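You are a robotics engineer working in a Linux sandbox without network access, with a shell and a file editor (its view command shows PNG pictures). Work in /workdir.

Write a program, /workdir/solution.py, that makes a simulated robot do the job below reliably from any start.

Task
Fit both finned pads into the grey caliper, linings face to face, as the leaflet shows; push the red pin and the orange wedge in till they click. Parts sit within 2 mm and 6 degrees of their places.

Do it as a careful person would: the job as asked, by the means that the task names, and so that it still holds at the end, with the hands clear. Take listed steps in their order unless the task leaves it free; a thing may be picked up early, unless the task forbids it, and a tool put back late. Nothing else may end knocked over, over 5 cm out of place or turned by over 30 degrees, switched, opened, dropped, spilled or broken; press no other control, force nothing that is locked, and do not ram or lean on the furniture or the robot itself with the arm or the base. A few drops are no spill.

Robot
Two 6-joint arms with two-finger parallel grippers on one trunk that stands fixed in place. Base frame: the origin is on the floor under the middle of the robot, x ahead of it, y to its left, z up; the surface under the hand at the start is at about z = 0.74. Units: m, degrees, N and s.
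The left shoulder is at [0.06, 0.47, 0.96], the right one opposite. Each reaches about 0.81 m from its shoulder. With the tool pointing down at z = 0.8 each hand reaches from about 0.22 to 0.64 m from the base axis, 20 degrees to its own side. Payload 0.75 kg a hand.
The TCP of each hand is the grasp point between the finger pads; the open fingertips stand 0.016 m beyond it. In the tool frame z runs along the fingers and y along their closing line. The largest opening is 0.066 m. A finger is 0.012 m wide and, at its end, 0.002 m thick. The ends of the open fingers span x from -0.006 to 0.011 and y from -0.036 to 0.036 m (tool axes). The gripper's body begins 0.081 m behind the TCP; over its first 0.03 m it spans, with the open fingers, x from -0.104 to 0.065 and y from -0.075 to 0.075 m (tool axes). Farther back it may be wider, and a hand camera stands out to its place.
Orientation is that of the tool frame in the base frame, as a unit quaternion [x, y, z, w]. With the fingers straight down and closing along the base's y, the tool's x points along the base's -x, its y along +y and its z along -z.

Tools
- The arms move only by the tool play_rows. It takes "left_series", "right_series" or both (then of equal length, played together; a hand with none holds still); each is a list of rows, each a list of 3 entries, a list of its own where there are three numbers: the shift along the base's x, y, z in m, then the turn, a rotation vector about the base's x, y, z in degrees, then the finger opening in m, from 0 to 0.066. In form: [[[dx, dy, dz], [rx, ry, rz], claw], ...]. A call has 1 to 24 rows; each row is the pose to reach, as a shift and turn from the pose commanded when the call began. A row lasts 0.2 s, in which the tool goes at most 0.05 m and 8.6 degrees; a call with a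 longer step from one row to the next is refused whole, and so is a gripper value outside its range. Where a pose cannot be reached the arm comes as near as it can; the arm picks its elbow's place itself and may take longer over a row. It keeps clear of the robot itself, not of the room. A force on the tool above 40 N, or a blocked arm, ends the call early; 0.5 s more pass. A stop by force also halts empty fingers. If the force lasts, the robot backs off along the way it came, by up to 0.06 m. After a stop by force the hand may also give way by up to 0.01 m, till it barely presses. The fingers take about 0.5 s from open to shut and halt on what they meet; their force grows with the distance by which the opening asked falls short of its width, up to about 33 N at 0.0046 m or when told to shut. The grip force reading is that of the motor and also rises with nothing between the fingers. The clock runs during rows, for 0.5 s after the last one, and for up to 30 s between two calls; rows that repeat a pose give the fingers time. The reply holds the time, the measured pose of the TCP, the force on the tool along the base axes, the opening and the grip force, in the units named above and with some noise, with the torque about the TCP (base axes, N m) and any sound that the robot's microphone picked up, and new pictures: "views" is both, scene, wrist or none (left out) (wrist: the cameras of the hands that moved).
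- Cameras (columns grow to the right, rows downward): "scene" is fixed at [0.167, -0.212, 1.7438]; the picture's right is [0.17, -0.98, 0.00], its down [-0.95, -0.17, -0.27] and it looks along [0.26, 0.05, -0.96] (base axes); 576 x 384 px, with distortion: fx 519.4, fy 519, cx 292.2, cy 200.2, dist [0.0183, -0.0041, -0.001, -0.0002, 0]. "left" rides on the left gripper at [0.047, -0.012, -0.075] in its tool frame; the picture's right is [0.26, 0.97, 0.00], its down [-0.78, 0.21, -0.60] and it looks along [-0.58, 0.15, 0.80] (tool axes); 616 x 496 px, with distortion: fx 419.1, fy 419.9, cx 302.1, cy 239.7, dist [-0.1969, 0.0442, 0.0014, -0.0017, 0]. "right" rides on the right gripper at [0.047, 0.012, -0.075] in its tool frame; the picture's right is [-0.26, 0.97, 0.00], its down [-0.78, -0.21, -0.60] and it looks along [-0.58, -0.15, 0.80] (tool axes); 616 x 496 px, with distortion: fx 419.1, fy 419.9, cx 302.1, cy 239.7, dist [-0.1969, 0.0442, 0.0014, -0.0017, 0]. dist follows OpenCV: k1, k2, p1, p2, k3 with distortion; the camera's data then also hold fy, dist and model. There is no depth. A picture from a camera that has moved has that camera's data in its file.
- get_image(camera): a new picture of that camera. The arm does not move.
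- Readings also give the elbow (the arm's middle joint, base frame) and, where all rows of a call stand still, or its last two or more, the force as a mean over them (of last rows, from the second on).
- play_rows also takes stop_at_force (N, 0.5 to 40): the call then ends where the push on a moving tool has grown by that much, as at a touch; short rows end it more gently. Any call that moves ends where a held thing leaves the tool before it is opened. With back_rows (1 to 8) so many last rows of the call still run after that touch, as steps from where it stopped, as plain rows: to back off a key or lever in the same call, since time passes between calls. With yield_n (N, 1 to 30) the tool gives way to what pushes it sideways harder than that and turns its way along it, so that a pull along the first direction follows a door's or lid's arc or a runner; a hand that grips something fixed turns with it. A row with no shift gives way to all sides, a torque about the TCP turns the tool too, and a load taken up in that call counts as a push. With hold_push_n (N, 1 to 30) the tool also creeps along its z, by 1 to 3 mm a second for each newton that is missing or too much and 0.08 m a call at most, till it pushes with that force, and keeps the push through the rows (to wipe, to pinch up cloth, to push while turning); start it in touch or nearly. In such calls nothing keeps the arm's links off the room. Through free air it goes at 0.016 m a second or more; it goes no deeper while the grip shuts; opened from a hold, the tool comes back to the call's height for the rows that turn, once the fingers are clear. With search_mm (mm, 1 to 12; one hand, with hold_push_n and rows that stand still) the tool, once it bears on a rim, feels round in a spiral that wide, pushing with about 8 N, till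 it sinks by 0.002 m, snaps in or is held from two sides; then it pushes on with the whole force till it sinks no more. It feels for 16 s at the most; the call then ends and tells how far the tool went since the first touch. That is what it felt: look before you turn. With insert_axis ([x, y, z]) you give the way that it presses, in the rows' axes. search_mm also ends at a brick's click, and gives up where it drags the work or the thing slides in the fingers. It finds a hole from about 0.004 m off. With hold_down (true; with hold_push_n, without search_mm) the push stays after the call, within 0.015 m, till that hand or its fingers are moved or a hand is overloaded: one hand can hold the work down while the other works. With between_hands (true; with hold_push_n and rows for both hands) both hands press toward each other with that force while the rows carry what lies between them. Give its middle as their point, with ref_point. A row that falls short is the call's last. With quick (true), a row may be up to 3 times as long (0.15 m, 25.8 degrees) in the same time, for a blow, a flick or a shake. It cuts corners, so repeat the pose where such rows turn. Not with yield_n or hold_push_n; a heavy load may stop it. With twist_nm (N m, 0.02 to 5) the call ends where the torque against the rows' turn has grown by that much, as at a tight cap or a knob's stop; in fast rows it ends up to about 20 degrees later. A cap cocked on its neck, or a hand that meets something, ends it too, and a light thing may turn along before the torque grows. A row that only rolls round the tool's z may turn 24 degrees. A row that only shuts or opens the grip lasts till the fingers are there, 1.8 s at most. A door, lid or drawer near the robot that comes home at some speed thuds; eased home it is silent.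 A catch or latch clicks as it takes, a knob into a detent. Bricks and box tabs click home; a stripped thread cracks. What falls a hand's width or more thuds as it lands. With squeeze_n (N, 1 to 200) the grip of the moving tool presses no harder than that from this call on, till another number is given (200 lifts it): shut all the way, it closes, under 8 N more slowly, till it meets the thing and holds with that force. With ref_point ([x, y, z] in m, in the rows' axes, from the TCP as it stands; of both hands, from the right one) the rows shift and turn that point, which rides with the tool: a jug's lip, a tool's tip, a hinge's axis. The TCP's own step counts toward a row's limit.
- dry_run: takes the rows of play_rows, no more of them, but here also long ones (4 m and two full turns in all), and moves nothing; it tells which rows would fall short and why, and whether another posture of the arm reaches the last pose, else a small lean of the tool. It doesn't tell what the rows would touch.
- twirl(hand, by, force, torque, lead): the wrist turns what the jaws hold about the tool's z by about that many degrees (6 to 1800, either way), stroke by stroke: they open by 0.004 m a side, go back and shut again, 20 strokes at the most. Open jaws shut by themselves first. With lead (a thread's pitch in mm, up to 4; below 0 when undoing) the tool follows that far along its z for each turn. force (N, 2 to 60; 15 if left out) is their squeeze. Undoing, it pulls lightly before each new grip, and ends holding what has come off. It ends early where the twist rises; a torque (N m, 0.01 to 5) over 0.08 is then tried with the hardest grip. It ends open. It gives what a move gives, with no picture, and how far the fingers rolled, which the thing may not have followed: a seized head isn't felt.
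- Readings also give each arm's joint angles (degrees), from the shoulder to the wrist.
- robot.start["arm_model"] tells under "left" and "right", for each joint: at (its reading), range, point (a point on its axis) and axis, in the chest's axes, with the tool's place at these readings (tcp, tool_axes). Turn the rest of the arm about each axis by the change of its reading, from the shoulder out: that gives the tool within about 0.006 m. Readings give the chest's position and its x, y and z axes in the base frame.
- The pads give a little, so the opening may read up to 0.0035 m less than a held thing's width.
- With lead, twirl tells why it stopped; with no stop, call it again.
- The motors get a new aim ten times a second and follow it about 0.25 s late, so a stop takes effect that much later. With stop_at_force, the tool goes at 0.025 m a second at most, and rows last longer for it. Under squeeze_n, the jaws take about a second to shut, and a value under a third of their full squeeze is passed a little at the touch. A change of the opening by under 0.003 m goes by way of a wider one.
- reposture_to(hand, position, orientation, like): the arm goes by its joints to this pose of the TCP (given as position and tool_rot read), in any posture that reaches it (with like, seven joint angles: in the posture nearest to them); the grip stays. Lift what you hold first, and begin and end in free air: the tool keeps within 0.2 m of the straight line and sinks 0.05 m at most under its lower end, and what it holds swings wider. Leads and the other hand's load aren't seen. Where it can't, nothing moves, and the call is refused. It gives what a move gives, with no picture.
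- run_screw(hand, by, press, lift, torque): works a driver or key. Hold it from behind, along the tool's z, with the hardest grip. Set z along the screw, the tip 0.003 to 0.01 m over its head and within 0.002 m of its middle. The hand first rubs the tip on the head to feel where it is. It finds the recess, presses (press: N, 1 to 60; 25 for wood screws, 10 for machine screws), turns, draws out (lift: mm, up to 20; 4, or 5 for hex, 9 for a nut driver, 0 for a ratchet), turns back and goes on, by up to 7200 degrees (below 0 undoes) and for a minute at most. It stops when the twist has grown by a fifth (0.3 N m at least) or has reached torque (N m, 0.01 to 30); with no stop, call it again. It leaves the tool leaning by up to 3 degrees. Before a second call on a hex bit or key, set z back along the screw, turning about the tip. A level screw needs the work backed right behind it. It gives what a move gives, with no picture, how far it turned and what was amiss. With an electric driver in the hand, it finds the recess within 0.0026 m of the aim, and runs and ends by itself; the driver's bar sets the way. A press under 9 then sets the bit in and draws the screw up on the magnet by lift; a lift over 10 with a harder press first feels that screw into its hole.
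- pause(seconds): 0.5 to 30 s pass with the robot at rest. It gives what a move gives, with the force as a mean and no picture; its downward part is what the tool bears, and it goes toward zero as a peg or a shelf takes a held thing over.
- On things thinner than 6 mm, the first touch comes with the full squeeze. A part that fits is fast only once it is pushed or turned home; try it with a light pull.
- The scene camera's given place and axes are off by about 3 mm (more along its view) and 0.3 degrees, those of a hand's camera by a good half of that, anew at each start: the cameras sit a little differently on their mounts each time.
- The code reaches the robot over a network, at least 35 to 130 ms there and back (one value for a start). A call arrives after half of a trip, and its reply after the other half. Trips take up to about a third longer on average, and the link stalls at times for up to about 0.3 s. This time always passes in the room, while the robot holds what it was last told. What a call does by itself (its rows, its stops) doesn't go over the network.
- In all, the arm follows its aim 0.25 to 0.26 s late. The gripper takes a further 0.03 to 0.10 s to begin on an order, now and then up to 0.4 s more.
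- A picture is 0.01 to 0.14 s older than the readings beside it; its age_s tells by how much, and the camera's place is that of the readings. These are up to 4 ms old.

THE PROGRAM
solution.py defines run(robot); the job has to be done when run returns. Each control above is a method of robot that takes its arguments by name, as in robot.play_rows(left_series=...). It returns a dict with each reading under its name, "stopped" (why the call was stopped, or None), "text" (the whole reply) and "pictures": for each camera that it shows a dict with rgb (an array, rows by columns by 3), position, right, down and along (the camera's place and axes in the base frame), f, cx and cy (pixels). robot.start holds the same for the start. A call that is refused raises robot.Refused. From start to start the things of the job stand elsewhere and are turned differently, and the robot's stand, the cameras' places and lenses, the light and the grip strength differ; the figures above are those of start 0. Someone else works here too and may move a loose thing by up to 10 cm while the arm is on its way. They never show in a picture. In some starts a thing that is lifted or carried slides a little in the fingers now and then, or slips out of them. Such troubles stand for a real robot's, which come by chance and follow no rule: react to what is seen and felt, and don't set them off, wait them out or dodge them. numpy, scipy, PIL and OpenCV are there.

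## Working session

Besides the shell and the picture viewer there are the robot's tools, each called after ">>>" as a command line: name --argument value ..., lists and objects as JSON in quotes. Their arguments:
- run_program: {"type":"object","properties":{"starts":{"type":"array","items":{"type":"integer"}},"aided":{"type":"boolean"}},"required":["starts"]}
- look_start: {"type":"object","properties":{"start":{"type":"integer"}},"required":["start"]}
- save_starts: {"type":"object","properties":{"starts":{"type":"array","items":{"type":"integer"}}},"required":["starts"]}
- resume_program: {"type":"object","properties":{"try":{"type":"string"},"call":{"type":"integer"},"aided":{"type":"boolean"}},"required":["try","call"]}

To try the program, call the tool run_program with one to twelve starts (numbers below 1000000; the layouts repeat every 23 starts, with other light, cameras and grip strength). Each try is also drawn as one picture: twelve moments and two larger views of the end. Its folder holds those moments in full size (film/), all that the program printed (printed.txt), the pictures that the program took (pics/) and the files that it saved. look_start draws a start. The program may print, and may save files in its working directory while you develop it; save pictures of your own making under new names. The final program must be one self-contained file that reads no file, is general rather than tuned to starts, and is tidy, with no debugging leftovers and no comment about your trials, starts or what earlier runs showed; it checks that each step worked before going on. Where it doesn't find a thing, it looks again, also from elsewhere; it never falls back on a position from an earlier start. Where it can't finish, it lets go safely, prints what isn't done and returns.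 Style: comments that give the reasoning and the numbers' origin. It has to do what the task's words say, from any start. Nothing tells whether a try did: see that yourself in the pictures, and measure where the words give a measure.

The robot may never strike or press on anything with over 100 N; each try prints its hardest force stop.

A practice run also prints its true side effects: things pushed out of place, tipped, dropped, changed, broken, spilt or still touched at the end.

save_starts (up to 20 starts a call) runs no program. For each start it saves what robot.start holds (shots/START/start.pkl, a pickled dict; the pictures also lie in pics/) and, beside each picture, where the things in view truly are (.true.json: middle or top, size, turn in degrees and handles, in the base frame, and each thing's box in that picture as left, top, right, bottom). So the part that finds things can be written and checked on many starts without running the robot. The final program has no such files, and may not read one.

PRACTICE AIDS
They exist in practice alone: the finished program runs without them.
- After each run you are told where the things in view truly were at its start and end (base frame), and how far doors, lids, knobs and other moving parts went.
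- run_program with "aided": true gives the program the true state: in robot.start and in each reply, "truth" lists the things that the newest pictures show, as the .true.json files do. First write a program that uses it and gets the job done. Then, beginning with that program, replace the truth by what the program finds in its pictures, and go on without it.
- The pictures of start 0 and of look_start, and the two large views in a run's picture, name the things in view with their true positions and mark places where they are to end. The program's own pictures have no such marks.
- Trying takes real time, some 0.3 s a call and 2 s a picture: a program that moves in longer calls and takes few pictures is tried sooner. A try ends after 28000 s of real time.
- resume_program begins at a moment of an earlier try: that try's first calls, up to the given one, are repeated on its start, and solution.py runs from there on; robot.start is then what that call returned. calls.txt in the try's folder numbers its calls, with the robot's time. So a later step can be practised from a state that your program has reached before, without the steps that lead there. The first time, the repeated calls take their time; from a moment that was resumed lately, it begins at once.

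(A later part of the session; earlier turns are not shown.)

```bash
cd /workdir && cat src/50_arm.py src/65_cell.py src/68_search.py
```

```text
# ---------------------------------------------------------------- the arms
# Links and joint ranges are those of robot.start["arm_model"].

UPPER_ARM, FOREARM, WRIST = np.array([60.0, 0, 300]), 300.0, 199.7
# A few degrees inside the ranges, and clear of the straight elbow (11.3) and straight wrist (0).
JOINTS_LOW = np.array([-100, -60, 27, -130, 12, -171])
JOINTS_HIGH = np.array([100, 66, 160, 130, 122, 171])
STIFFNESS = np.array([140, 265, 227, 78, 37, 10])  # N m a radian: torque readings over the joints' lag
WIDE = 66.0
# The robot cuts a move short where these balls round a hand meet its own body, whose front edge
# lies at this x and z from a shoulder; both are mapped with dry_run.
BALLS = np.array([(3, 23, -2), (3, -23, -2), (0, 30, -47), (0, -30, -47), (0, 54, -86), (0, -54, -86),
                  (-87, 0, -114), (2, 0, -154), (54, 0, -80)])
RADII = np.array([27, 27, 42, 42, 33, 33, 33, 45, 15]) + 8  # the map is good to 8 mm
BEAM = np.array([110, -131])


class Trouble(Exception):
    """A step did not go as planned."""


class Stopped(Trouble):
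    """The robot ended a move early."""


def links(q):
    """The joints' axes, points on them and the tool's pose, all from the shoulder."""
    upper = rz(q[0]) @ ry(q[1])
    fore = upper @ ry(q[2])
    rolled = fore @ rz(q[3])
    hand = rolled @ ry(q[4]) @ rz(q[5])
    elbow = upper @ UPPER_ARM
    wrist = elbow + FOREARM * fore[:, 2]
    axes = np.array([Z, upper[:, 1], upper[:, 1], fore[:, 2], rolled[:, 1], hand[:, 2]])
    return axes, np.array([0 * Z, 0 * Z, elbow, wrist, wrist, wrist]), pose(hand, wrist + WRIST * hand[:, 2])


def forward(q):
    return links(q)[2]


def jacobian(q):
    axes, points, tool = links(q)
    return np.c_[np.radians(np.cross(axes, tool[:3, 3] - points)), axes].T


def backward(T):
    """Joint angles for a tool pose, elbow up; out of reach, the arm points at it."""
    wrist, upper = T[:3, 3] - WRIST * T[:3, 2], norm(UPPER_ARM)
    bend = np.arccos(np.clip((wrist @ wrist - upper ** 2 - FOREARM ** 2) / (2 * upper * FOREARM), -1, 1))
    lean = np.arctan2(norm(wrist[:2]), wrist[2]) - np.arctan2(FOREARM * np.sin(bend), upper + FOREARM * np.cos(bend))
    crank = np.arctan2(UPPER_ARM[0], UPPER_ARM[2])
    M = (rz(heading(wrist)) @ ry(np.degrees(lean + bend))).T @ T[:3, :3]
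    return np.r_[heading(wrist), np.degrees([lean - crank, bend + crank, np.arctan2(M[1, 2], M[0, 2]),
                                             np.arccos(np.clip(M[2, 2], -1, 1)), np.arctan2(M[2, 1], -M[2, 0])])]


def dead_band(q):
    """Middle and half width of the range of command less angle in which each joint sticks.

    Fitted to resting readings; both grow with the lever on which the hand's weight acts."""
    axes, points, tool = links(q)
    lever = np.cross(place(tool, [0, 0, -100]) - points, axes)[:, 2] / 100
    return (np.array([0, 0.3, -0.38, 0, 0, 0]) - lever * [0, 0.354, 0, 0.57, 0.36, 0],
            np.array([0.12, 0.19, 0.36, 0.11, 0.16, 0.15]) + np.abs(lever) * [0, 0.185, 0, 0, 0, 0])


def yielding(q, force):
    """By how much the commands must lead the joints for the tool to push with this force."""
    return np.degrees(np.degrees(force @ jacobian(q)[:3]) / 1000 / STIFFNESS)


def allowed(q, grace=0.01):
    """Whether a posture lies within the joints' ranges and off the beam across the robot's front."""
    if np.abs(q - np.clip(q, JOINTS_LOW, JOINTS_HIGH)).max() > grace:
        return False
    beyond = np.maximum(place(forward(q), BALLS)[:, ::2] - BEAM, 0)
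    return np.all(np.hypot(*beyond.T) > RADII - grace)


def hands_clear(A, B):
    """Whether the robot lets its two hands stand at these poses."""
    return np.all(np.linalg.norm(place(A, BALLS)[:, None] - place(B, BALLS), axis=2) > RADII[:, None] + RADII - 16)


def between(q, goal, mm, degrees):
    """Postures from q (left out) to the goal, with the tool's steps no longer than this."""
    tools = [forward(q + (goal - q) * t) for t in np.linspace(0, 1, 7)]
    steps = np.array([gap(a, b) for a, b in zip(tools, tools[1:])]).reshape(-1, 2, 3)
    count = int(6 * (np.linalg.norm(steps, axis=2) / [mm, degrees]).max()) + 1
    return [q + (goal - q) * (k + 1) / count for k in range(count)]


def hand_bodies(T, opening):
    fingers = [(FINGER, T @ np.diag([1, side, 1, 1]) @ shift([0, opening / 2, 0])) for side in (1, -1)]
    return fingers + [(HAND, T)]


class Arm:
    """An arm whose true pose is reckoned from its readings and whose friction is allowed for."""

    def __init__(self, robot, name, belief, sounds):
        self.robot, self.name, self.belief, self.sounds = robot, name, belief, sounds
        self.side = 1 if name == "left" else -1
        self.shoulder = np.array([60.0, 470 * self.side, 960])
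        # The tool lies off its reading as if each joint, the wrist's above all, had a false
        # zero and the shoulder stood a little elsewhere; the slack takes up the small rest.
        self.base = belief.add(shift(self.shoulder), spread((5, 4, 1.5), 0.2))
        self.zeros = belief.add(np.zeros(6), spread((0.5, 0.25, 0.3), (2.5, 2, 2.5)))
        self.slack = belief.add(pose(), spread(0.25, 0.08))
        self.unknowns = [self.base, self.zeros, self.slack]
        # The camera in the tool's axes, as the robot's data give it.
        self.mount = pose(rz(90 - 14.87 * self.side) @ rx(-36.7) @ ry(-0.07 * self.side),
                          [47, -12.3 * self.side, -75.4])
        self.opening = WIDE
        self.lag = np.zeros((2, 6))  # what the dead band's lower and upper edge have proved to be off
        self.failed = []  # postures at which a step went wrong
        self.other = None
        self._read(robot.start)
        self.command = self.last_seen = self.q
        # High over its own side of the bench, out of the other arm's way.
        self.parked = self.nearest(pose(ry(180), [300, 340 * self.side, 1030]))

    def _read(self, reply):
        """Joints and opening from a reply. The third of its seven angles is fixed, and the arms are mirror images."""
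        q = np.array(reply[self.name + "_joint angles"])[[0, 1, 3, 4, 5, 6]]
        q *= [-self.side, 1, 1, -self.side, 1, -self.side]
        read = pose(Rotation.from_quat(reply[self.name + "_tool_rot"]).as_matrix(),
                    1000 * np.array(reply[self.name + "_position"]) - self.shoulder)
        # Angles and pose are both rounded; together they tell more than either.
        rows = np.vstack([jacobian(q), 1.5 * np.eye(6)])
        self.q = q + np.linalg.lstsq(rows, np.r_[gap(read, forward(q)), np.zeros(6)], rcond=None)[0]
        self.width = 1000 * reply[self.name + "_width"]

    def _note(self, reply):
        """Keep both arms' readings, and what was heard."""
        self._read(reply)
        self.other._read(reply)
        for heard in re.findall("heard:.*", reply["text"]):
            self.sounds += re.findall("click|snap|pop", heard)

    def tool(self, q):
        return self.base.value @ forward(q + self.zeros.value) @ self.slack.value

    @property
    def at(self):
        return self.tool(self.q)

    @property
    def bodies(self):
        return hand_bodies(self.at, self.width)

    def angles(self, T):
        """The readings at which the tool truly is at T."""
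        return backward(inv(self.base.value) @ T @ inv(self.slack.value)) - self.zeros.value

    def nearest(self, T):
        return np.clip(self.angles(T), JOINTS_LOW, JOINTS_HIGH)

    def solve(self, T):
        q = self.angles(T)
        return q if allowed(q) else None

    def strain(self, q):
        """How awkward a posture is: near a straight elbow or wrist, the end of a joint or an earlier failure."""
        low, high = np.array([-90, -50, 58, -115, 25, -160]), np.array([90, 60, 150, 115, 108, 160])
        failures = sum(max(2 - norm(q - failed) / 8, 0) for failed in self.failed)
        return norm((q - np.clip(q, low, high)) / 10) ** 2 + failures

    def cost(self, T):
        q = self.solve(T)
        return np.inf if q is None else self.strain(q)

    def _play(self, commands, **options):
        """Send joint commands as rows of at most 50 mm and 8.6 degrees, under half a turn to a call."""
        commands = [c for a, b in zip([self.command] + commands, commands) for c in between(a, b, 45, 8)]
        while commands:
            batch, commands = commands[:21], commands[21:]
            steps = [gap(forward(c), forward(self.command)) for c in batch]
            rows = [[(s[:3] / 1000).tolist(), s[3:].tolist(), self.opening / 1000] for s in steps]
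            try:
                reply = self.robot.play_rows(**{self.name + "_series": rows}, **options)
            except self.robot.Refused as refusal:
                raise Trouble(f"a move of the {self.name} arm was refused: {refusal}")
            self._note(reply)
            self.command = batch[-1]
            if reply["stopped"] or "out of reach" in reply["text"]:
                self.assign(self._aim(self.q, 0))
                raise Stopped(str(reply["stopped"] or f"the {self.name} arm fell short").split(";")[0])
        return reply

    def assign(self, command):
        """Rows count from a command that no reading shows; a move to a given pose makes it known."""
        T = shift(self.shoulder) @ forward(command)
        try:
            reply = self.robot.reposture_to(hand=self.name, position=(T[:3, 3] / 1000).tolist(),
                                            orientation=Rotation.from_matrix(T[:3, :3]).as_quat().tolist())
            self._note(reply)
            self.command = self.q if reply["stopped"] else command
        except self.robot.Refused:
            self.command = self.q  # off by no more than the lag, which the next moves correct

    def _aim(self, q, way):
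        """The command that takes each joint to q going this way (-1..1); 0 holds it at rest."""
        middle, half = dead_band(q)
        return q + middle + way * half + (self.lag[0] * (1 - way) + self.lag[1] * (1 + way)) / 2

    def follow(self, path, force=None):
        """Go through these postures, pushing with a force; with none, what is missed corrects the lag."""
        before = self.q
        least = 0.1 / np.maximum(np.linalg.norm(jacobian(before)[:3], axis=0), 1)
        needed = np.abs(np.array(path) - before).max(0) > least
        path = [np.where(needed, q, before) for q in path]
        ways = np.sign(np.diff([before] + path, axis=0))
        # Crossing the dead bands first makes the joints set off together.
        taut = ways[0] * np.maximum(1 - 0.25 / dead_band(before)[1], 0)
        steps = [(before, taut)] * 2 + [*zip(path, ways), (path[-1], ways[-1])]
        self._play([self._aim(q, way) + (0 if force is None else yielding(q, force)) for q, way in steps])
        miss = (path[-1] - self.q) * needed
        if force is None:
            self.lag += np.clip(miss, -0.5, 0.5) * [0.3 - 0.06 * ways[-1], 0.3 + 0.06 * ways[-1]]

    def line(self, T, pace, solve):
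        """Postures along the straight way to T, so many mm apart."""
        step = gap(T, self.at)
        count = int(max(norm(step[:3]), 2 * norm(step[3:])) / pace) + 1
        return [solve(nudged(self.at, step * (k + 1) / count)) for k in range(count)]

    def glide(self, T, pace=6, force=None):
        """Go straight to T; such corrections may use up most of the margins that plans keep."""
        path = self.line(T, pace, self.angles)
        if not all(allowed(q, 3) for q in path):
            raise Trouble(f"the {self.name} arm does not reach {T[:3, 3].round()}")
        self.follow(path, force)

    def settle(self, T, within=0.8):
        """Go to T and correct until the readings agree; each move lands about 0.5 mm astray."""
        for _ in range(7):
            miss = gap(T, self.at)
            if norm(miss[:3] / within) < 1 and norm(miss[3:]) < 1:
                break
            self.glide(T, min(norm(miss) / 2.5, 6))

    def rest(self, rows=1, **options):
        """Hold still with the commands in the middle of the dead bands, where nothing creeps."""
        return self._play([self._aim(self.q, 0)] * rows, **options)

    def grip(self, opening):
        """Three rows cover the gripper's delay and its half second of travel."""
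        self.opening = opening
        self.rest(3)

    def camera(self, q):
        return self.tool(q) @ self.mount

    def picture(self):
        view = View(self.rest(views="wrist")["pictures"][self.name])
        view.arm, view.q, view.width = self, self.q, self.width
        view.screens = self.other.bodies
        return view

    def take_up(self, view):
        """Make a view ready for the filter; the farther the arm has gone, the newer its slack."""
        view.at = self.camera(view.q)
        view.block(finger_solids(view.width), self.tool(view.q), 4)
        moved = min(np.abs(view.q - self.last_seen).max() / 20, 1)
        self.belief.loosen(self.slack, spread(0.13, 0.035) * moved)
        self.last_seen = view.q
        return view

    def find_mount(self, views):
        """The camera sits a few mm off its nominal place; the open fingers in its pictures tell how."""
        fingers = Shape([(place(inv(self.mount), points), tone) for points, tone in finger_solids(WIDE)[:2]], 1.0)
        steps = []
        for view in views:
            view.at = pose()
            fits = fits_near(view, fingers, pose(), spread(2.5, 0.15), [])
            steps.append(gap(max(fits, key=lambda fit: fit.merit).at, pose()))
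        self.mount = self.mount @ inv(nudged(pose(), np.median(steps, axis=0)))


# ---------------------------------------------------------------- getting about
# Choices are weighed by costs. Their yardstick is Arm.strain: a joint 10 degrees beyond its easy
# range costs 1. What can't be done costs infinitely much.


def ranked(options, extra):
    """The feasible (cost, ...) options, best first; extra(...) adds the costs that are slow to reckon."""
    heap = sorted((cost, k, False) for k, (cost, *_) in enumerate(options))
    while heap and heap[0][0] < np.inf:
        cost, k, complete = heapq.heappop(heap)
        if complete:
            yield cost, *options[k][1:]
        else:
            heapq.heappush(heap, (cost + extra(*options[k][1:]), k, True))


def cheapest(options, extra):
    """The best option, empty if there is none, and its cost."""
    cost, *best = next(ranked(options, extra), [np.inf])
    return best, cost


class Cell(Sight):
    """Both arms among the things: takes pictures, and moves one arm at a time without touching."""

    def __init__(self, robot):
        super().__init__(Belief())
        self.sounds = []  # a catch snaps or clicks as it takes, and pops as it lets go
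        self.arms = right, left = [Arm(robot, name, self.belief, self.sounds) for name in ("right", "left")]
        right.other, left.other = left, right
        self.errand = None  # the arm that was last sent somewhere, and its posture there

    @contextlib.contextmanager
    def trying(self):
        """Report a trouble and go on; the next try then prefers another posture."""
        self.errand = None
        try:
            yield
        except Trouble as trouble:
            print(f"Trouble: {trouble}.")
            if self.errand:
                self.errand[0].failed.append(self.errand[1])

    def obstacles(self, but=None):
        """Shapes and poses of all that stands in the way, the bench first."""
        things = [(t.shape, t.at) for t in self.things if t.known and t is not but and t.holder not in self.arms]
        return [(shape, self.caliper.at) for shape in SURROUNDINGS if self.caliper.known] + things

    def load(self, arm):
        return next((part for part in self.parts if part.holder is arm), None)

    @staticmethod
    def room(T, opening, obstacles, enough, load=None):
        """How near a hand at T comes to anything, up to enough; its body keeps 5 mm more."""
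        for shape, at in hand_bodies(T, opening) + ([(load.shape, T @ load.unknown.value)] if load else []):
            spare = 5 * (shape is HAND)
            for other, there in obstacles:
                enough = apart(shape, at, other, there, enough + spare) - spare
                if enough < 0:
                    return enough
        return enough

    def travel(self, arm, goal):
        """Go to a posture, directly or round what is in the way. An idle other arm parks first."""
        other = arm.other
        if goal is not arm.parked and not self.load(other) and np.abs(other.q - other.parked).max() > 8:
            self.travel(other, other.parked)
        self.errand = arm, goal
        route = self.route(arm, goal)
        if not route:
            raise Trouble(f"there is no free way for the {arm.name} arm")
        arm.follow([np.array(b) for a, b in zip(route, route[1:]) if a != b] or [goal])

    def route(self, arm, goal):
        """Postures from the present one to the goal: out of the one place, across, and into the other."""
        obstacles, load = self.obstacles() + arm.other.bodies, self.load(arm)

        def room(q):
            return self.room(arm.tool(q), max(arm.width, arm.opening), obstacles, 20, load)

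        def height(q):
            return place(arm.tool(q), [TIPS, *HAND.corners])[:, 2].min() - BENCH

        def shortfall(q):
            """The arm cuts corners and sags by some mm, and loose things, up to 67 mm tall, may have
            been moved: only near its ends should a way be tight or low."""
            gone = arm.tool(q)[:3, 3] - ends
            far, aside, free = np.linalg.norm(gone, axis=1), np.linalg.norm(gone[:, :2], axis=1), room(q)
            refused = far.min() > 25 and not (allowed(q) and hands_clear(arm.tool(q), arm.other.at))
            if refused or free < min(6, *(tightest + far / 20)):
                return np.inf
            return max(min(20, *(tightest + far / 5)) - free, (min(75, *(lowest + aside / 2)) - height(q)) / 4, 0)

        @functools.cache
        def risk(a, b):
            way, worst = between(np.array(a), np.array(b), 15, 8), 0
            for q in way[::3] + way[1::3] + way[2::3]:
                if worst < np.inf:
                    worst = max(worst, shortfall(q))
            return worst

        def risks(*route):
            legs = list(zip(route, route[1:]))
            outer = risk(*legs[0]) + risk(*legs[-1])
            return outer if outer == np.inf else 20 * (outer + sum(risk(*leg) for leg in legs[1:-1]))

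        def exits(q):
            T = arm.tool(q)
            steps = [up * Z for up in (40, 90, 150)]
            steps += [70 * way + up * Z for way in (-T[:3, 2], -X, Y, -Y) for up in (20, 90)]
            return [tuple(q)] + [tuple(arm.nearest(shift(step) @ T)) for step in steps]

        ends = np.array([arm.tool(q)[:3, 3] for q in (arm.q, goal)])
        tightest, lowest = np.transpose([(min(room(q), 10) - 1, height(q) - 10) for q in (arm.q, goal)])
        routes = [(tuple(arm.q), out, *via, back, tuple(goal))
                  for out, via, back in itertools.product(exits(arm.q), ([], [tuple(arm.parked)]), exits(goal))]
        return cheapest([(sum(map(norm, np.diff(route, axis=0))), *route) for route in routes], risks)[0]

    def look(self, arm, q):
        arm.opening = WIDE
        self.travel(arm, q)
        return arm.take_up(arm.picture())

    def look_at(self, thing, distance, arms, earlier=(), side=None, busy=()):
        """A picture that shows much of a thing: from that side, or from above but unlike earlier ones.

        The other hand is about to work at the busy poses."""
        point, spots, options = thing.middle, place(thing.at, thing.shape.points[::10]), []
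        faces = unit(1 / (thing.shape.high - thing.shape.low))  # how large it looks along its three axes
        tilts = [np.eye(3)] + [turn(tilt * rz(way) @ X) for tilt in (18, 36, 52, 66, 78) for way in range(0, 360, 20)]
        for arm, tilt, roll, back in itertools.product(arms, tilts, range(0, 360, 30), (0, 35, 75) if busy else (0,)):
            # The point is to lie 12 degrees above the picture's middle, clear of the fingers.
            camera = pose(tilt @ rz(roll) @ rx(180), point) @ pose(rx(-12), -(distance + back) * Z)
            q = arm.solve(camera @ inv(arm.mount))
            if q is not None:
                edge_on = 6 * max(0.5 - np.abs(tilt[:, 2] @ thing.at[:3, :3]) @ faces, 0)
                aside = angle(tilt[:, 2], Z) / 40 + edge_on if side is None else (angle(tilt[:, 2], side) / 20) ** 2
                alike = sum(max(0, 45 - angle(tilt[:, 2], view.at[:3, 3] - point)) / 15
                            + max(0, 90 - norm(q - view.q)) / 45 for view in earlier)
                options.append((arm.strain(q) / 2 + aside + norm(q - arm.q) / 200 + alike + back / 35, arm, q))

        def hindrance(arm, q):
            hand = arm.other.bodies if busy else []
            if not all(hands_clear(arm.tool(q), T) for T in busy):
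                return np.inf
            if self.room(arm.tool(q), WIDE, self.obstacles() + hand, 25) < 25:
                return np.inf
            eye, screens = arm.camera(q)[:3, 3], [self.bench, *self.others(thing), *hand]
            hidden = [shape.hides(place(inv(at), spots), place(inv(at), eye)) for shape, at in screens]
            return 6 * np.any(hidden, 0).mean()

        best, _ = cheapest(options, hindrance)
        if not best:
            raise Trouble(f"no hand gets a view of the {thing.name}")
        return self.look(*best)

    def see_fixtures(self, view, near):
        """Learn from the caliper and the boards near a point; a board that should show and doesn't is lost."""
        for fixture, reach in ((self.caliper, 170), (self.pin_board, 110), (self.pad_board, 110)):
            outline = Outline(view, fixture.shape, fixture.at, self.others(fixture))
            if fixture.known and norm(fixture.middle - near) < reach and outline.weight.sum() > 0.35 * outline.hidden:
                if fixture is self.caliper:
                    self.see(view, fixture)
                else:
                    fixture.loosen((0.5, 0.5, 0), (0, 0, 0.3))
                    fixture.lost = not self.see(view, fixture)

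    def watch(self, arm, thing, view=None):
        """A picture from where the hand is; learns from what stands near, and then from the thing."""
        view = view or arm.take_up(arm.picture())
        self.see_fixtures(view, thing.middle)
        fit = self.see(view, thing)
        if not fit and thing.holder in self.arms:  # it may have slid or swung far in the fingers
            thing.loosen((3, 0.5, 3), (10, 3, 3), thing.grip.point)
            fit = self.see(view, thing, [thing.holder.at @ inv(thing.grip.tool)])
        return fit
# ---------------------------------------------------------------- finding things


class Search(Cell):
    """Looks over the bench for the caliper, the boards and the loose parts."""

    def __init__(self, robot):
        super().__init__(robot)
        self.rounds = 0
        self.empty = []  # spots at which a close look showed nothing

    def overviews(self, arm):
        """Postures that show the bench's whole depth on an arm's side from 360 mm, each round others."""
        x, dy, slant = [(420, 0, 14), (450, -40, 24), (385, 35, 6)][self.rounds % 3]
        for y in np.add((290, 170, 50) if arm.side > 0 else (-230, -130, -30), dy):
            across = rx(-arm.side * max(230 - arm.side * y, 0) / 13)  # spares the elbow its full stretch
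            camera = pose(across @ ry(-slant) @ rz(90) @ rx(180), [x, y, BENCH]) @ shift(-360 * Z)
            yield arm.nearest(camera @ inv(arm.mount))

    def survey(self):
        """Look over the bench with both hands and find all that isn't fitted yet."""
        far, near = [], []
        for arm in self.arms:
            arm.opening, own = WIDE, []
            for q in self.overviews(arm):
                self.travel(arm, q)
                own.append(arm.picture())
            if not self.caliper.known:
                arm.find_mount(own)
            far += [arm.take_up(view) for view in own]
        self.rounds += 1
        loose = [thing for thing in (*self.boards, self.wedge, self.pin, *self.pads) if not thing.holder]
        if not self.caliper.known:
            near = self.calibrate(far)
        elif not all(thing.known for thing in loose):
            near = self.round_caliper((250, 250))
        for view in far + near:
            view.at = view.arm.camera(view.q)
        self.find_leaflet(far)
        for thing in loose:
            thing.known = False
        for thing in loose:
            if thing in self.boards:
                self.find_board(thing, far)
            elif not self.find_on_board(thing, far + near):
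                self.find_loose(thing, far, near)

    def calibrate(self, views):
        """Find the caliper, wherever both arms reach it, and let them learn their errors from it."""
        fits = [fit for view in views for fit in self.candidates(view, self.caliper, (380, -220), (580, 230))[:1]]
        fits = sorted([fit for fit in fits if fit.merit > self.SURE], key=lambda fit: -fit.merit)
        if not fits:
            raise Trouble("the caliper is not to be seen")
        seen = [(fit.view, inv(fit.view.at) @ fit.at) for fit in fits]
        # It is bolted flat to the bench, which gives the arms their level and height.
        T = fits[0].at
        self.caliper.put(pose(rz(heading(T[:, 0])), [*T[:2, 3], BENCH]), (25, 25, 1.5), (0.15, 0.15, 6), pivot=0 * Z)
        for view, T in seen:
            self.see(view, self.caliper, [view.arm.camera(view.q) @ T])
        return self.round_caliper((330, 270, 270))

    def round_caliper(self, distances):
        """Pictures of the caliper from all sides, which also show what lies in its shadow."""
        views, spot = [], self.caliper.at[:2, 3]
        for arm, distance in itertools.product(self.arms[::-1], distances):
            view = self.look_at(self.caliper, distance, [arm], [view for view in views if view.arm is arm])
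            views.append(view)
            if not self.see(view, self.caliper):
                fits = self.candidates(view, self.caliper, spot - 75, spot + 75)
                self.see(view, self.caliper, [fit.at for fit in fits])
        return views

    def anywhere(self, thing, views):
        """Fits of a thing between the bench's edge, the leaflet and the neighbouring jobs."""
        spot = self.caliper.at[:2, 3]
        return [fit for view in views for fit in self.candidates(view, thing, spot - [250, 340], spot + [150, 360])]

    def find_board(self, board, views):
        """Its best fit in any view, set flat on the bench."""
        fit = max(self.anywhere(board, views), key=lambda fit: fit.merit, default=None)
        if fit:
            board.put(pose(rz(heading(fit.at[:, 0])), [*fit.at[:2, 3], BENCH]), (4, 4, 0.3), (0.2, 0.2, 2))
            board.known = bool(self.see(fit.view, board))

    def find_on_board(self, part, views):
        """Whether the pin lies on the two rests of its board, or the wedge stands in its holder."""
        homes = {PIN: ([-35, -21, 26], (2, 2, 0.5), 2), WEDGE: ([35, 0, 12], 0.7, (3, 2, 2))}
        if part.shape in homes and self.pin_board.known:
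            spot, *doubts = homes[part.shape]
            home = self.pin_board.at @ shift(spot)
            part.put(home, *doubts)
            views = sorted(views, key=lambda view: -Outline(view, part.shape, home, self.others(part)).weight.sum())
            seen = self.weight(part, home) > 0.5 and any(self.see(view, part) for view in views[:3])
            part.known = seen and norm(gap(part.at, home)) < 10  # the rests and the holder allow no more
        return part.known

    def weight(self, part, T):
        """Each close look that showed nothing at a place makes that place less likely."""
        return 0.6 ** sum(norm(place(T, part.shape.middle) - spot) < 15 for spot in self.empty)

    def find_loose(self, part, far, near):
        """Its likeliest place on the bench or on top of the caliper; a close look has the last word."""
        spot = self.caliper.at[:2, 3]
        fits = self.anywhere(part, far + near)
        fits += [fit for view in near for fit in self.candidates(view, part, spot - 25, spot + 25, CALIPER_TOP)]
        taken = [other.middle for other in self.parts if other.known and other.shape is part.shape]
        fits = [fit for fit in fits if all(norm((place(fit.at, part.shape.middle) - spot)[:2]) > 18 for spot in taken)]
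        fit = max(fits, key=lambda fit: fit.merit * self.weight(part, fit.at), default=None)
        if fit and fit.merit > self.SURE / 2:
            part.put(self.resting(part, fit.at, fit.view), (2, 2, 0.7), 8)

    def inspect(self, part):
        """Two close pictures from different sides; of the poses that either suggests, both must agree on one."""
        views, spot, height = [], part.middle[:2], CALIPER_TOP * (part.middle[2] > BENCH + 70)
        for _ in range(2):
            views.append(self.look_at(part, 190, self.arms, views))
            self.see_fixtures(views[-1], part.middle)
        guesses = [part.at] + [self.resting(part, fit.at, view) for view in views
                               for fit in self.candidates(view, part, spot - 25, spot + 25, height)[:3]]
        rated = []
        for T in guesses:
            first = Fit(views[0], part.shape, T, part.doubt(T, 2, 4), 6, self.others(part))
            doubt = 4 * np.linalg.inv(first.firm) + spread(1, 0.5)
            second = Fit(views[1], part.shape, first.at, doubt, 6, self.others(part))
            rated.append(((first.merit + second.merit) / 2, second.at))
        merit, T = max(rated, key=lambda item: item[0])
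        if merit < 0.8 * self.SURE:
            self.empty.append(part.middle)
            part.known = False
            return False
        part.put(T, 1.5, 3)
        for view in views:
            self.see(view, part)
        return True
```

>>> run_program --starts '[208,210,212,214,215,216,218,219]'

```text
start 208: the program ran to its end; ended at 524 s after 216 calls; force stops 0; side effects: none; picture: runs/037_start208/film.png
truly, at the start (base frame, m): finned pad middle [0.497, 0.204, 0.743], turned 157.0 degrees; finned pad middle [0.359, 0.049, 0.743], turned 180.0 degrees; pad pin middle [0.293, -0.063, 0.766], turned 22.0 degrees; transport wedge middle [0.363, -0.058, 0.779], turned -82.0 degrees; pin board middle [0.328, -0.062, 0.754], turned -82.0 degrees; chain box middle [0.325, -0.23, 0.754], turned -2.0 degrees; address label middle [0.49, -0.29, 0.815], turned -90.0 degrees; cleat box middle [0.31, -0.31, 0.753], turned 3.0 degrees; pad board middle [0.313, 0.12, 0.752], turned -120.0 degrees; label feeder middle [0.516, -0.29, 0.777], turned -90.0 degrees; sealant bottle middle [0.285, -0.385, 0.777], turned -90.0 degrees; rim tape roll middle [0.37, -0.385, 0.753], turned -90.0 degrees; bar end stopper middle [0.35, 0.442, 0.768], turned -90.0 degrees; brake leaflet middle [0.662, 0.183, 0.873], turned -91.0 degrees
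truly, at the end (base frame, m): finned pad middle [0.45, 0.073, 0.834], turned -90.0 degrees; finned pad middle [0.45, 0.087, 0.834], turned 90.0 degrees; pad pin middle [0.45, 0.072, 0.836], turned 4.0 degrees; transport wedge middle [0.45, 0.08, 0.847], turned -91.0 degrees; sealant bottle middle [0.285, -0.385, 0.777], turned -90.0 degrees; cleat box middle [0.31, -0.31, 0.753], turned 3.0 degrees; bar end stopper middle [0.35, 0.442, 0.768], turned -90.0 degrees; rim tape roll middle [0.37, -0.385, 0.753], turned -90.0 degrees; address label middle [0.49, -0.29, 0.815], turned -90.0 degrees; chain box middle [0.325, -0.23, 0.754], turned -2.0 degrees; lock collar middle [0.35, 0.504, 0.772], turned 2.0 degrees; label feeder middle [0.516, -0.29, 0.777], turned -90.0 degrees; shipping carton left bottom flap middle [0.328, -0.535, 0.748], turned to 0.0 degrees (shut 90.0, open 0.0); pad board middle [0.313, 0.12, 0.752], turned -120.0 degrees; shipping carton left wall middle [0.415, -0.535, 0.748], turned to 2.0 degrees (shut 90.0, open 0.0); right grip rest middle [0.35, 0.56, 0.756], turned -90.0 degrees
truly, parts that move: shipping carton left bottom flap turns from 90 (shut) to 0 (open) degrees: 0 at the start, 0 to 0 on the way, 0 at the end; shipping carton left wall turns from 90 (shut) to 0 (open) degrees: 2 at the start, 2 to 2 on the way, 2 at the end; shipping carton front bottom flap turns from 90 (shut) to 0 (open) degrees: 0 at the start, 0 to 0 on the way, 0 at the end
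Both pads, the pin and the wedge are fitted.

start 210: the program ran to its end; ended at 559 s after 238 calls; force stops 0; side effects: none; picture: runs/037_start210/film.png
truly, at the start (base frame, m): finned pad middle [0.382, 0.002, 0.743], turned -125.0 degrees; finned pad middle [0.423, 0.094, 0.743], turned 121.0 degrees; pad pin middle [0.332, -0.153, 0.766], turned -2.0 degrees; transport wedge middle [0.398, -0.177, 0.779], turned -106.0 degrees; pin board middle [0.364, -0.166, 0.754], turned -106.0 degrees; pad board middle [0.361, 0.08, 0.752], turned -70.0 degrees; chain box middle [0.325, -0.38, 0.754], turned -2.0 degrees; address label middle [0.49, -0.44, 0.815], turned -90.0 degrees; bar end stopper middle [0.35, 0.292, 0.768], turned -90.0 degrees; cleat box middle [0.31, -0.46, 0.753], turned 3.0 degrees; label feeder middle [0.516, -0.44, 0.777], turned -90.0 degrees; lock collar middle [0.35, 0.353, 0.772], turned 2.0 degrees; brake leaflet middle [0.645, 0.013, 0.873], turned -98.0 degrees; sealant bottle middle [0.285, -0.535, 0.777], turned -90.0 degrees; rim tape roll middle [0.37, -0.535, 0.753], turned -90.0 degrees
truly, at the end (base frame, m): finned pad middle [0.45, -0.077, 0.834], turned -90.0 degrees; finned pad middle [0.45, -0.063, 0.834], turned 90.0 degrees; pad pin middle [0.45, -0.077, 0.836], turned -180.0 degrees; transport wedge middle [0.45, -0.07, 0.847], turned -90.0 degrees; lock collar middle [0.35, 0.353, 0.772], turned 2.0 degrees; bar end stopper middle [0.35, 0.292, 0.768], turned -90.0 degrees; chain box middle [0.325, -0.38, 0.754], turned -2.0 degrees; flanged grip middle [0.35, 0.447, 0.772], turned -3.0 degrees; right grip rest middle [0.35, 0.41, 0.756], turned -90.0 degrees; cleat box middle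 [0.31, -0.46, 0.753], turned 3.0 degrees; address label middle [0.49, -0.44, 0.815], turned -90.0 degrees; sealant bottle middle [0.285, -0.535, 0.777], turned -90.0 degrees; pin board middle [0.365, -0.166, 0.754], turned -106.0 degrees; rim tape roll middle [0.37, -0.535, 0.753], turned -90.0 degrees; label feeder middle [0.516, -0.44, 0.777], turned -90.0 degrees; pad board middle [0.361, 0.082, 0.752], turned -70.0 degrees
truly, parts that move: shipping carton left bottom flap turns from 90 (shut) to 0 (open) degrees: 0 at the start, 0 to 0 on the way, 0 at the end
Both pads, the pin and the wedge are fitted.

start 212: the program ran to its end; ended at 551 s after 230 calls; force stops 0; side effects: none; picture: runs/037_start212/film.png
truly, at the start (base frame, m): finned pad middle [0.328, 0.058, 0.743], turned 118.0 degrees; finned pad middle [0.509, 0.05, 0.743], turned -51.0 degrees; pad pin middle [0.367, -0.245, 0.766], turned 4.0 degrees; transport wedge middle [0.435, -0.261, 0.779], turned -100.0 degrees; pad board middle [0.4, 0.065, 0.752], turned -90.0 degrees; bar end stopper middle [0.35, 0.292, 0.768], turned -90.0 degrees; lock collar middle [0.35, 0.354, 0.772], turned 2.0 degrees; brake leaflet middle [0.651, -0.075, 0.873], turned -96.0 degrees; pin board middle [0.401, -0.254, 0.754], turned -100.0 degrees; chain box middle [0.325, -0.38, 0.754], turned -2.0 degrees; address label middle [0.49, -0.44, 0.815], turned -90.0 degrees; cleat box middle [0.31, -0.46, 0.753], turned 3.0 degrees; right grip rest middle [0.35, 0.41, 0.756], turned -90.0 degrees; label feeder middle [0.516, -0.44, 0.777], turned -90.0 degrees; flanged grip middle [0.35, 0.447, 0.772], turned -3.0 degrees; sealant bottle middle [0.285, -0.535, 0.777],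 turned -90.0 degrees
truly, at the end (base frame, m): finned pad middle [0.45, -0.077, 0.834], turned -90.0 degrees; finned pad middle [0.45, -0.063, 0.834], turned 90.0 degrees; pad pin middle [0.45, -0.077, 0.836], turned 0.0 degrees; transport wedge middle [0.45, -0.07, 0.847], turned 90.0 degrees; bar end stopper middle [0.35, 0.292, 0.768], turned -90.0 degrees; chain box middle [0.325, -0.38, 0.754], turned -2.0 degrees; right grip rest middle [0.35, 0.41, 0.756], turned -90.0 degrees; cleat box middle [0.31, -0.46, 0.753], turned 3.0 degrees; address label middle [0.49, -0.44, 0.815], turned -90.0 degrees; pin board middle [0.401, -0.254, 0.754], turned -100.0 degrees; sealant bottle middle [0.285, -0.535, 0.777], turned -90.0 degrees; rim tape roll middle [0.37, -0.535, 0.753], turned -90.0 degrees; label feeder middle [0.516, -0.44, 0.777], turned -90.0 degrees; pad board middle [0.4, 0.065, 0.752], turned -90.0 degrees; shipping carton left bottom flap middle [0.328, -0.685, 0.748], turned to 0.0 degrees (shut 90.0, open 0.0)
truly, parts that move: shipping carton left bottom flap turns from 90 (shut) to 0 (open) degrees: 0 at the start, 0 to 0 on the way, 0 at the end
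Both pads, the pin and the wedge are fitted.

start 214: the program ran to its end; ended at 573 s after 232 calls; force stops 0; side effects: none; picture: runs/037_start214/film.png
truly, at the start (base frame, m): finned pad middle [0.398, 0.163, 0.743], turned 69.0 degrees; finned pad middle [0.298, -0.014, 0.743], turned 175.0 degrees; pad pin middle [0.268, -0.139, 0.766], turned 32.0 degrees; transport wedge middle [0.335, -0.121, 0.779], turned -71.0 degrees; pad board middle [0.4, 0.065, 0.752], turned -90.0 degrees; bar end stopper middle [0.35, 0.292, 0.768], turned -90.0 degrees; pin board middle [0.302, -0.131, 0.754], turned -71.0 degrees; brake leaflet middle [0.639, -0.014, 0.873], turned -87.0 degrees; lock collar middle [0.35, 0.353, 0.772], turned 2.0 degrees; chain box middle [0.325, -0.38, 0.754], turned -2.0 degrees; address label middle [0.49, -0.44, 0.815], turned -90.0 degrees; right grip rest middle [0.35, 0.41, 0.756], turned -90.0 degrees; cleat box middle [0.31, -0.46, 0.753], turned 3.0 degrees
truly, at the end (base frame, m): finned pad middle [0.45, -0.063, 0.834], turned 90.0 degrees; finned pad middle [0.45, -0.077, 0.834], turned -90.0 degrees; pad pin middle [0.45, -0.077, 0.837], turned 0.0 degrees; transport wedge middle [0.45, -0.07, 0.847], turned 90.0 degrees; bar end stopper middle [0.35, 0.292, 0.768], turned -90.0 degrees; chain box middle [0.325, -0.38, 0.754], turned -2.0 degrees; right grip rest middle [0.35, 0.41, 0.756], turned -90.0 degrees; cleat box middle [0.31, -0.46, 0.753], turned 3.0 degrees; address label middle [0.49, -0.44, 0.815], turned -90.0 degrees; sealant bottle middle [0.285, -0.535, 0.777], turned -90.0 degrees; pin board middle [0.303, -0.13, 0.754], turned -71.0 degrees; rim tape roll middle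 [0.37, -0.535, 0.753], turned -90.0 degrees; label feeder middle [0.516, -0.44, 0.777], turned -90.0 degrees; pad board middle [0.4, 0.065, 0.752], turned -90.0 degrees
Both pads, the pin and the wedge are fitted.

start 215: the program ran to its end; ended at 548 s after 229 calls; force stops 0; side effects: none; picture: runs/037_start215/film.png
truly, at the start (base frame, m): finned pad middle [0.459, -0.057, 0.743], turned -39.0 degrees; finned pad middle [0.489, 0.159, 0.743], turned 89.0 degrees; pad pin middle [0.307, -0.1, 0.766], turned 3.0 degrees; transport wedge middle [0.374, -0.118, 0.779], turned -101.0 degrees; pad board middle [0.4, 0.165, 0.752], turned -90.0 degrees; pin board middle [0.34, -0.11, 0.754], turned -101.0 degrees; chain box middle [0.325, -0.28, 0.754], turned -2.0 degrees; bar end stopper middle [0.35, 0.392, 0.768], turned -90.0 degrees; address label middle [0.49, -0.34, 0.815], turned -90.0 degrees; brake leaflet middle [0.672, 0.023, 0.873], turned -93.0 degrees; cleat box middle [0.31, -0.36, 0.753], turned 3.0 degrees; lock collar middle [0.35, 0.453, 0.772], turned 2.0 degrees; label feeder middle [0.516, -0.34, 0.777], turned -90.0 degrees; sealant bottle middle [0.285, -0.435, 0.777], turned -90.0 degrees; rim tape roll middle [0.37, -0.435, 0.753], turned -90.0 degrees
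truly, at the end (base frame, m): finned pad middle [0.45, 0.037, 0.834], turned 91.0 degrees; finned pad middle [0.45, 0.023, 0.834], turned -90.0 degrees; pad pin middle [0.45, 0.023, 0.836], turned 7.0 degrees; transport wedge middle [0.45, 0.03, 0.847], turned -90.0 degrees; sealant bottle middle [0.285, -0.435, 0.777], turned -90.0 degrees; cleat box middle [0.31, -0.36, 0.753], turned 3.0 degrees; chain box middle [0.325, -0.28, 0.754], turned -2.0 degrees; lock collar middle [0.35, 0.453, 0.772], turned 2.0 degrees; address label middle [0.49, -0.34, 0.815], turned -90.0 degrees; rim tape roll middle [0.37, -0.435, 0.753], turned -90.0 degrees; right grip rest middle [0.35, 0.51, 0.756], turned -90.0 degrees; label feeder middle [0.516, -0.34, 0.777], turned -90.0 degrees; pad board middle [0.4, 0.165, 0.752], turned -90.0 degrees; pin board middle [0.341, -0.11, 0.754], turned -101.0 degrees; shipping carton left bottom flap middle [0.328, -0.585, 0.748], turned to 0.0 degrees (shut 90.0, open 0.0); shipping carton left wall middle [0.415, -0.585, 0.748], turned to 2.0 degrees (shut 90.0, open 0.0)
truly, parts that move: shipping carton left bottom flap turns from 90 (shut) to 0 (open) degrees: 0 at the start, 0 to 0 on the way, 0 at the end; shipping carton left wall turns from 90 (shut) to 0 (open) degrees: 2 at the start, 2 to 2 on the way, 2 at the end; shipping carton left top flap turns from 90 (shut) to 0 (open) degrees: 0 at the start, 0 to 0 on the way, 0 at the end; shipping carton front bottom flap turns from 90 (shut) to 0 (open) degrees: 0 at the start, 0 to 0 on the way, 0 at the end; shipping carton front top flap turns from 90 (shut) to 0 (open) degrees: 0 at the start, 0 to 0 on the way, 0 at the end
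Both pads, the pin and the wedge are fitted.

start 216: the program ran to its end; ended at 581 s after 241 calls; force stops 0; side effects: none; picture: runs/037_start216/film.png
truly, at the start (base frame, m): finned pad middle [0.304, 0.25, 0.75], turned -53.0 degrees; finned pad middle [0.433, 0.015, 0.743], turned -64.0 degrees; pad pin middle [0.339, -0.063, 0.766], turned -10.0 degrees; transport wedge middle [0.401, -0.095, 0.779], turned -114.0 degrees; pin board middle [0.369, -0.08, 0.754], turned -114.0 degrees; chain box middle [0.325, -0.23, 0.754], turned -2.0 degrees; address label middle [0.49, -0.29, 0.815], turned -90.0 degrees; cleat box middle [0.31, -0.31, 0.753], turned 3.0 degrees; pad board middle [0.336, 0.206, 0.752], turned -125.0 degrees; label feeder middle [0.516, -0.29, 0.777], turned -90.0 degrees; sealant bottle middle [0.285, -0.385, 0.777], turned -90.0 degrees; rim tape roll middle [0.37, -0.385, 0.753], turned -90.0 degrees; bar end stopper middle [0.35, 0.442, 0.768], turned -90.0 degrees; lock collar middle [0.35, 0.503, 0.772], turned 2.0 degrees; brake leaflet middle [0.675, 0.024, 0.873], turned -91.0 degrees
truly, at the end (base frame, m): finned pad middle [0.45, 0.073, 0.835], turned -90.0 degrees; finned pad middle [0.45, 0.087, 0.834], turned 90.0 degrees; pad pin middle [0.45, 0.073, 0.836], turned 0.0 degrees; transport wedge middle [0.45, 0.08, 0.847], turned -90.0 degrees; sealant bottle middle [0.285, -0.385, 0.777], turned -90.0 degrees; cleat box middle [0.31, -0.31, 0.753], turned 3.0 degrees; bar end stopper middle [0.35, 0.442, 0.768], turned -90.0 degrees; rim tape roll middle [0.37, -0.385, 0.753], turned -90.0 degrees; address label middle [0.49, -0.29, 0.815], turned -90.0 degrees; chain box middle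 [0.325, -0.23, 0.754], turned -2.0 degrees; lock collar middle [0.35, 0.503, 0.772], turned 2.0 degrees; pad board middle [0.336, 0.206, 0.752], turned -125.0 degrees; label feeder middle [0.516, -0.29, 0.777], turned -90.0 degrees; shipping carton left bottom flap middle [0.328, -0.535, 0.748], turned to 0.0 degrees (shut 90.0, open 0.0); shipping carton left wall middle [0.415, -0.535, 0.748], turned to 2.0 degrees (shut 90.0, open 0.0); right grip rest middle [0.35, 0.56, 0.756], turned -90.0 degrees
truly, parts that move: shipping carton left bottom flap turns from 90 (shut) to 0 (open) degrees: 0 at the start, 0 to 0 on the way, 0 at the end; shipping carton left wall turns from 90 (shut) to 0 (open) degrees: 2 at the start, 2 to 2 on the way, 2 at the end; shipping carton front bottom flap turns from 90 (shut) to 0 (open) degrees: 0 at the start, 0 to 0 on the way, 0 at the end; shipping carton left top flap turns from 90 (shut) to 0 (open) degrees: 0 at the start, 0 to 0 on the way, 0 at the end
Both pads, the pin and the wedge are fitted.

start 218: the program ran to its end; ended at 560 s after 228 calls; force stops 0; side effects: none; picture: runs/037_start218/film.png
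truly, at the start (base frame, m): finned pad middle [0.476, 0.31, 0.743], turned -99.0 degrees; finned pad middle [0.315, -0.007, 0.743], turned -90.0 degrees; pad pin middle [0.389, -0.032, 0.766], turned 15.0 degrees; transport wedge middle [0.459, -0.035, 0.779], turned -89.0 degrees; pad board middle [0.45, 0.215, 0.752], turned -90.0 degrees; pin board middle [0.424, -0.035, 0.754], turned -89.0 degrees; chain box middle [0.375, -0.23, 0.754], turned -2.0 degrees; bar end stopper middle [0.4, 0.442, 0.768], turned -90.0 degrees; cleat box middle [0.36, -0.31, 0.753], turned 3.0 degrees; lock collar middle [0.4, 0.503, 0.772], turned 2.0 degrees; address label middle [0.54, -0.29, 0.815], turned -90.0 degrees; sealant bottle middle [0.335, -0.385, 0.777], turned -90.0 degrees; brake leaflet middle [0.726, 0.11, 0.873], turned -91.0 degrees
truly, at the end (base frame, m): finned pad middle [0.5, 0.073, 0.834], turned -90.0 degrees; finned pad middle [0.5, 0.087, 0.834], turned 90.0 degrees; pad pin middle [0.5, 0.073, 0.837], turned 0.0 degrees; transport wedge middle [0.5, 0.08, 0.847], turned -90.0 degrees; sealant bottle middle [0.335, -0.385, 0.777], turned -90.0 degrees; cleat box middle [0.36, -0.31, 0.753], turned 3.0 degrees; bar end stopper middle [0.4, 0.442, 0.768], turned -90.0 degrees; chain box middle [0.375, -0.23, 0.754], turned -2.0 degrees; rim tape roll middle [0.42, -0.385, 0.753], turned -90.0 degrees; lock collar middle [0.4, 0.503, 0.772], turned 2.0 degrees; address label middle [0.54, -0.29, 0.815], turned -90.0 degrees; pad board middle [0.45, 0.215, 0.752], turned -90.0 degrees; shipping carton left bottom flap middle [0.378, -0.535, 0.748], turned to 0.0 degrees (shut 90.0, open 0.0); right grip rest middle [0.4, 0.56, 0.756], turned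 -90.0 degrees; label feeder middle [0.566, -0.29, 0.777], turned -90.0 degrees; shipping carton front bottom flap middle [0.374, -0.565, 0.742], turned to 0.0 degrees (shut 90.0, open 0.0)
truly, parts that move: shipping carton left bottom flap turns from 90 (shut) to 0 (open) degrees: 0 at the start, 0 to 0 on the way, 0 at the end; shipping carton front bottom flap turns from 90 (shut) to 0 (open) degrees: 0 at the start, 0 to 0 on the way, 0 at the end; shipping carton left wall turns from 90 (shut) to 0 (open) degrees: 2 at the start, 2 to 2 on the way, 2 at the end; shipping carton left top flap turns from 90 (shut) to 0 (open) degrees: 0 at the start, 0 to 0 on the way, 0 at the end
Both pads, the pin and the wedge are fitted.

start 219: the program ran to its end; ended at 570 s after 236 calls; force stops 0; side effects: none; picture: runs/037_start219/film.png
truly, at the start (base frame, m): finned pad middle [0.336, 0.207, 0.749], turned -22.0 degrees; finned pad middle [0.466, 0.155, 0.743], turned -96.0 degrees; pad pin middle [0.31, -0.186, 0.766], turned 38.0 degrees; transport wedge middle [0.376, -0.161, 0.779], turned -66.0 degrees; pin board middle [0.343, -0.175, 0.754], turned -66.0 degrees; chain box middle [0.325, -0.33, 0.754], turned -2.0 degrees; address label middle [0.49, -0.39, 0.815], turned -90.0 degrees; label feeder middle [0.516, -0.39, 0.777], turned -90.0 degrees; cleat box middle [0.31, -0.41, 0.753], turned 3.0 degrees; pad board middle [0.38, 0.155, 0.752], turned -88.0 degrees; bar end stopper middle [0.35, 0.342, 0.768], turned -90.0 degrees; rim tape roll middle [0.37, -0.485, 0.753], turned -90.0 degrees; lock collar middle [0.35, 0.403, 0.772], turned 2.0 degrees; brake leaflet middle [0.649, 0.085, 0.873], turned -84.0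 degrees; right grip rest middle [0.35, 0.46, 0.756], turned -90.0 degrees
truly, at the end (base frame, m): finned pad middle [0.45, -0.013, 0.835], turned 90.0 degrees; finned pad middle [0.45, -0.027, 0.834], turned -90.0 degrees; pad pin middle [0.45, -0.028, 0.837], turned -179.0 degrees; transport wedge middle [0.45, -0.02, 0.847], turned 90.0 degrees; bar end stopper middle [0.35, 0.342, 0.768], turned -90.0 degrees; lock collar middle [0.35, 0.403, 0.772], turned 2.0 degrees; chain box middle [0.325, -0.33, 0.754], turned -2.0 degrees; cleat box middle [0.31, -0.41, 0.753], turned 3.0 degrees; address label middle [0.49, -0.39, 0.815], turned -90.0 degrees; sealant bottle middle [0.285, -0.485, 0.777], turned -90.0 degrees; flanged grip middle [0.35, 0.497, 0.772], turned -3.0 degrees; right grip rest middle [0.35, 0.46, 0.756], turned -90.0 degrees; rim tape roll middle [0.37, -0.485, 0.753], turned -90.0 degrees; pin board middle [0.344, -0.174, 0.754], turned -66.0 degrees; label feeder middle [0.516, -0.39, 0.777], turned -90.0 degrees; pad board middle [0.38, 0.154, 0.752], turned -88.0 degrees
truly, parts that move: shipping carton left bottom flap turns from 90 (shut) to 0 (open) degrees: 0 at the start, 0 to 0 on the way, 0 at the end; shipping carton left wall turns from 90 (shut) to 0 (open) degrees: 2 at the start, 2 to 2 on the way, 2 at the end
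Both pads, the pin and the wedge are fitted.
```

View /workdir/runs/037_start216/film.png

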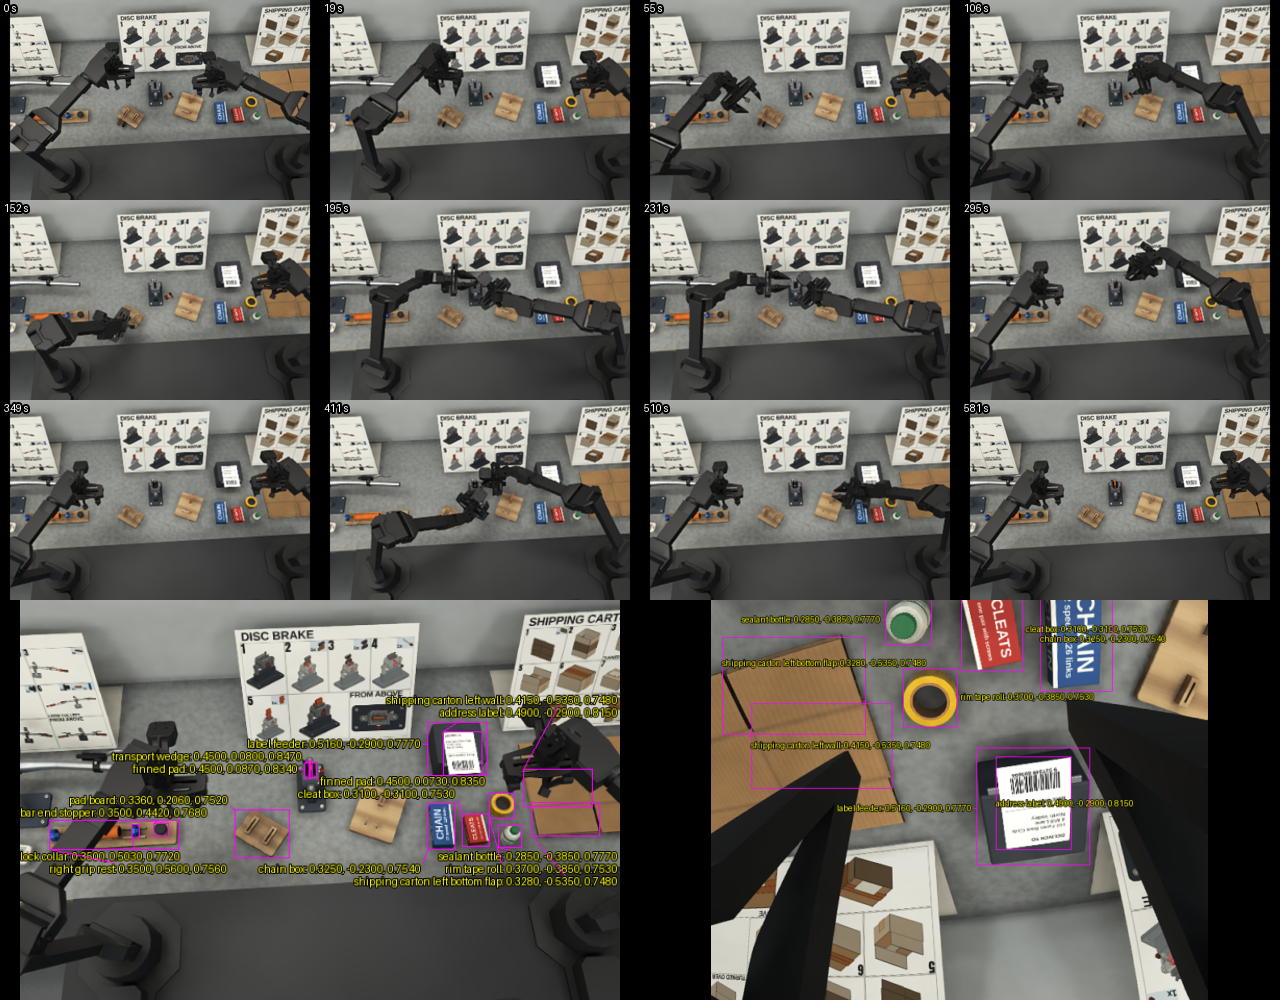

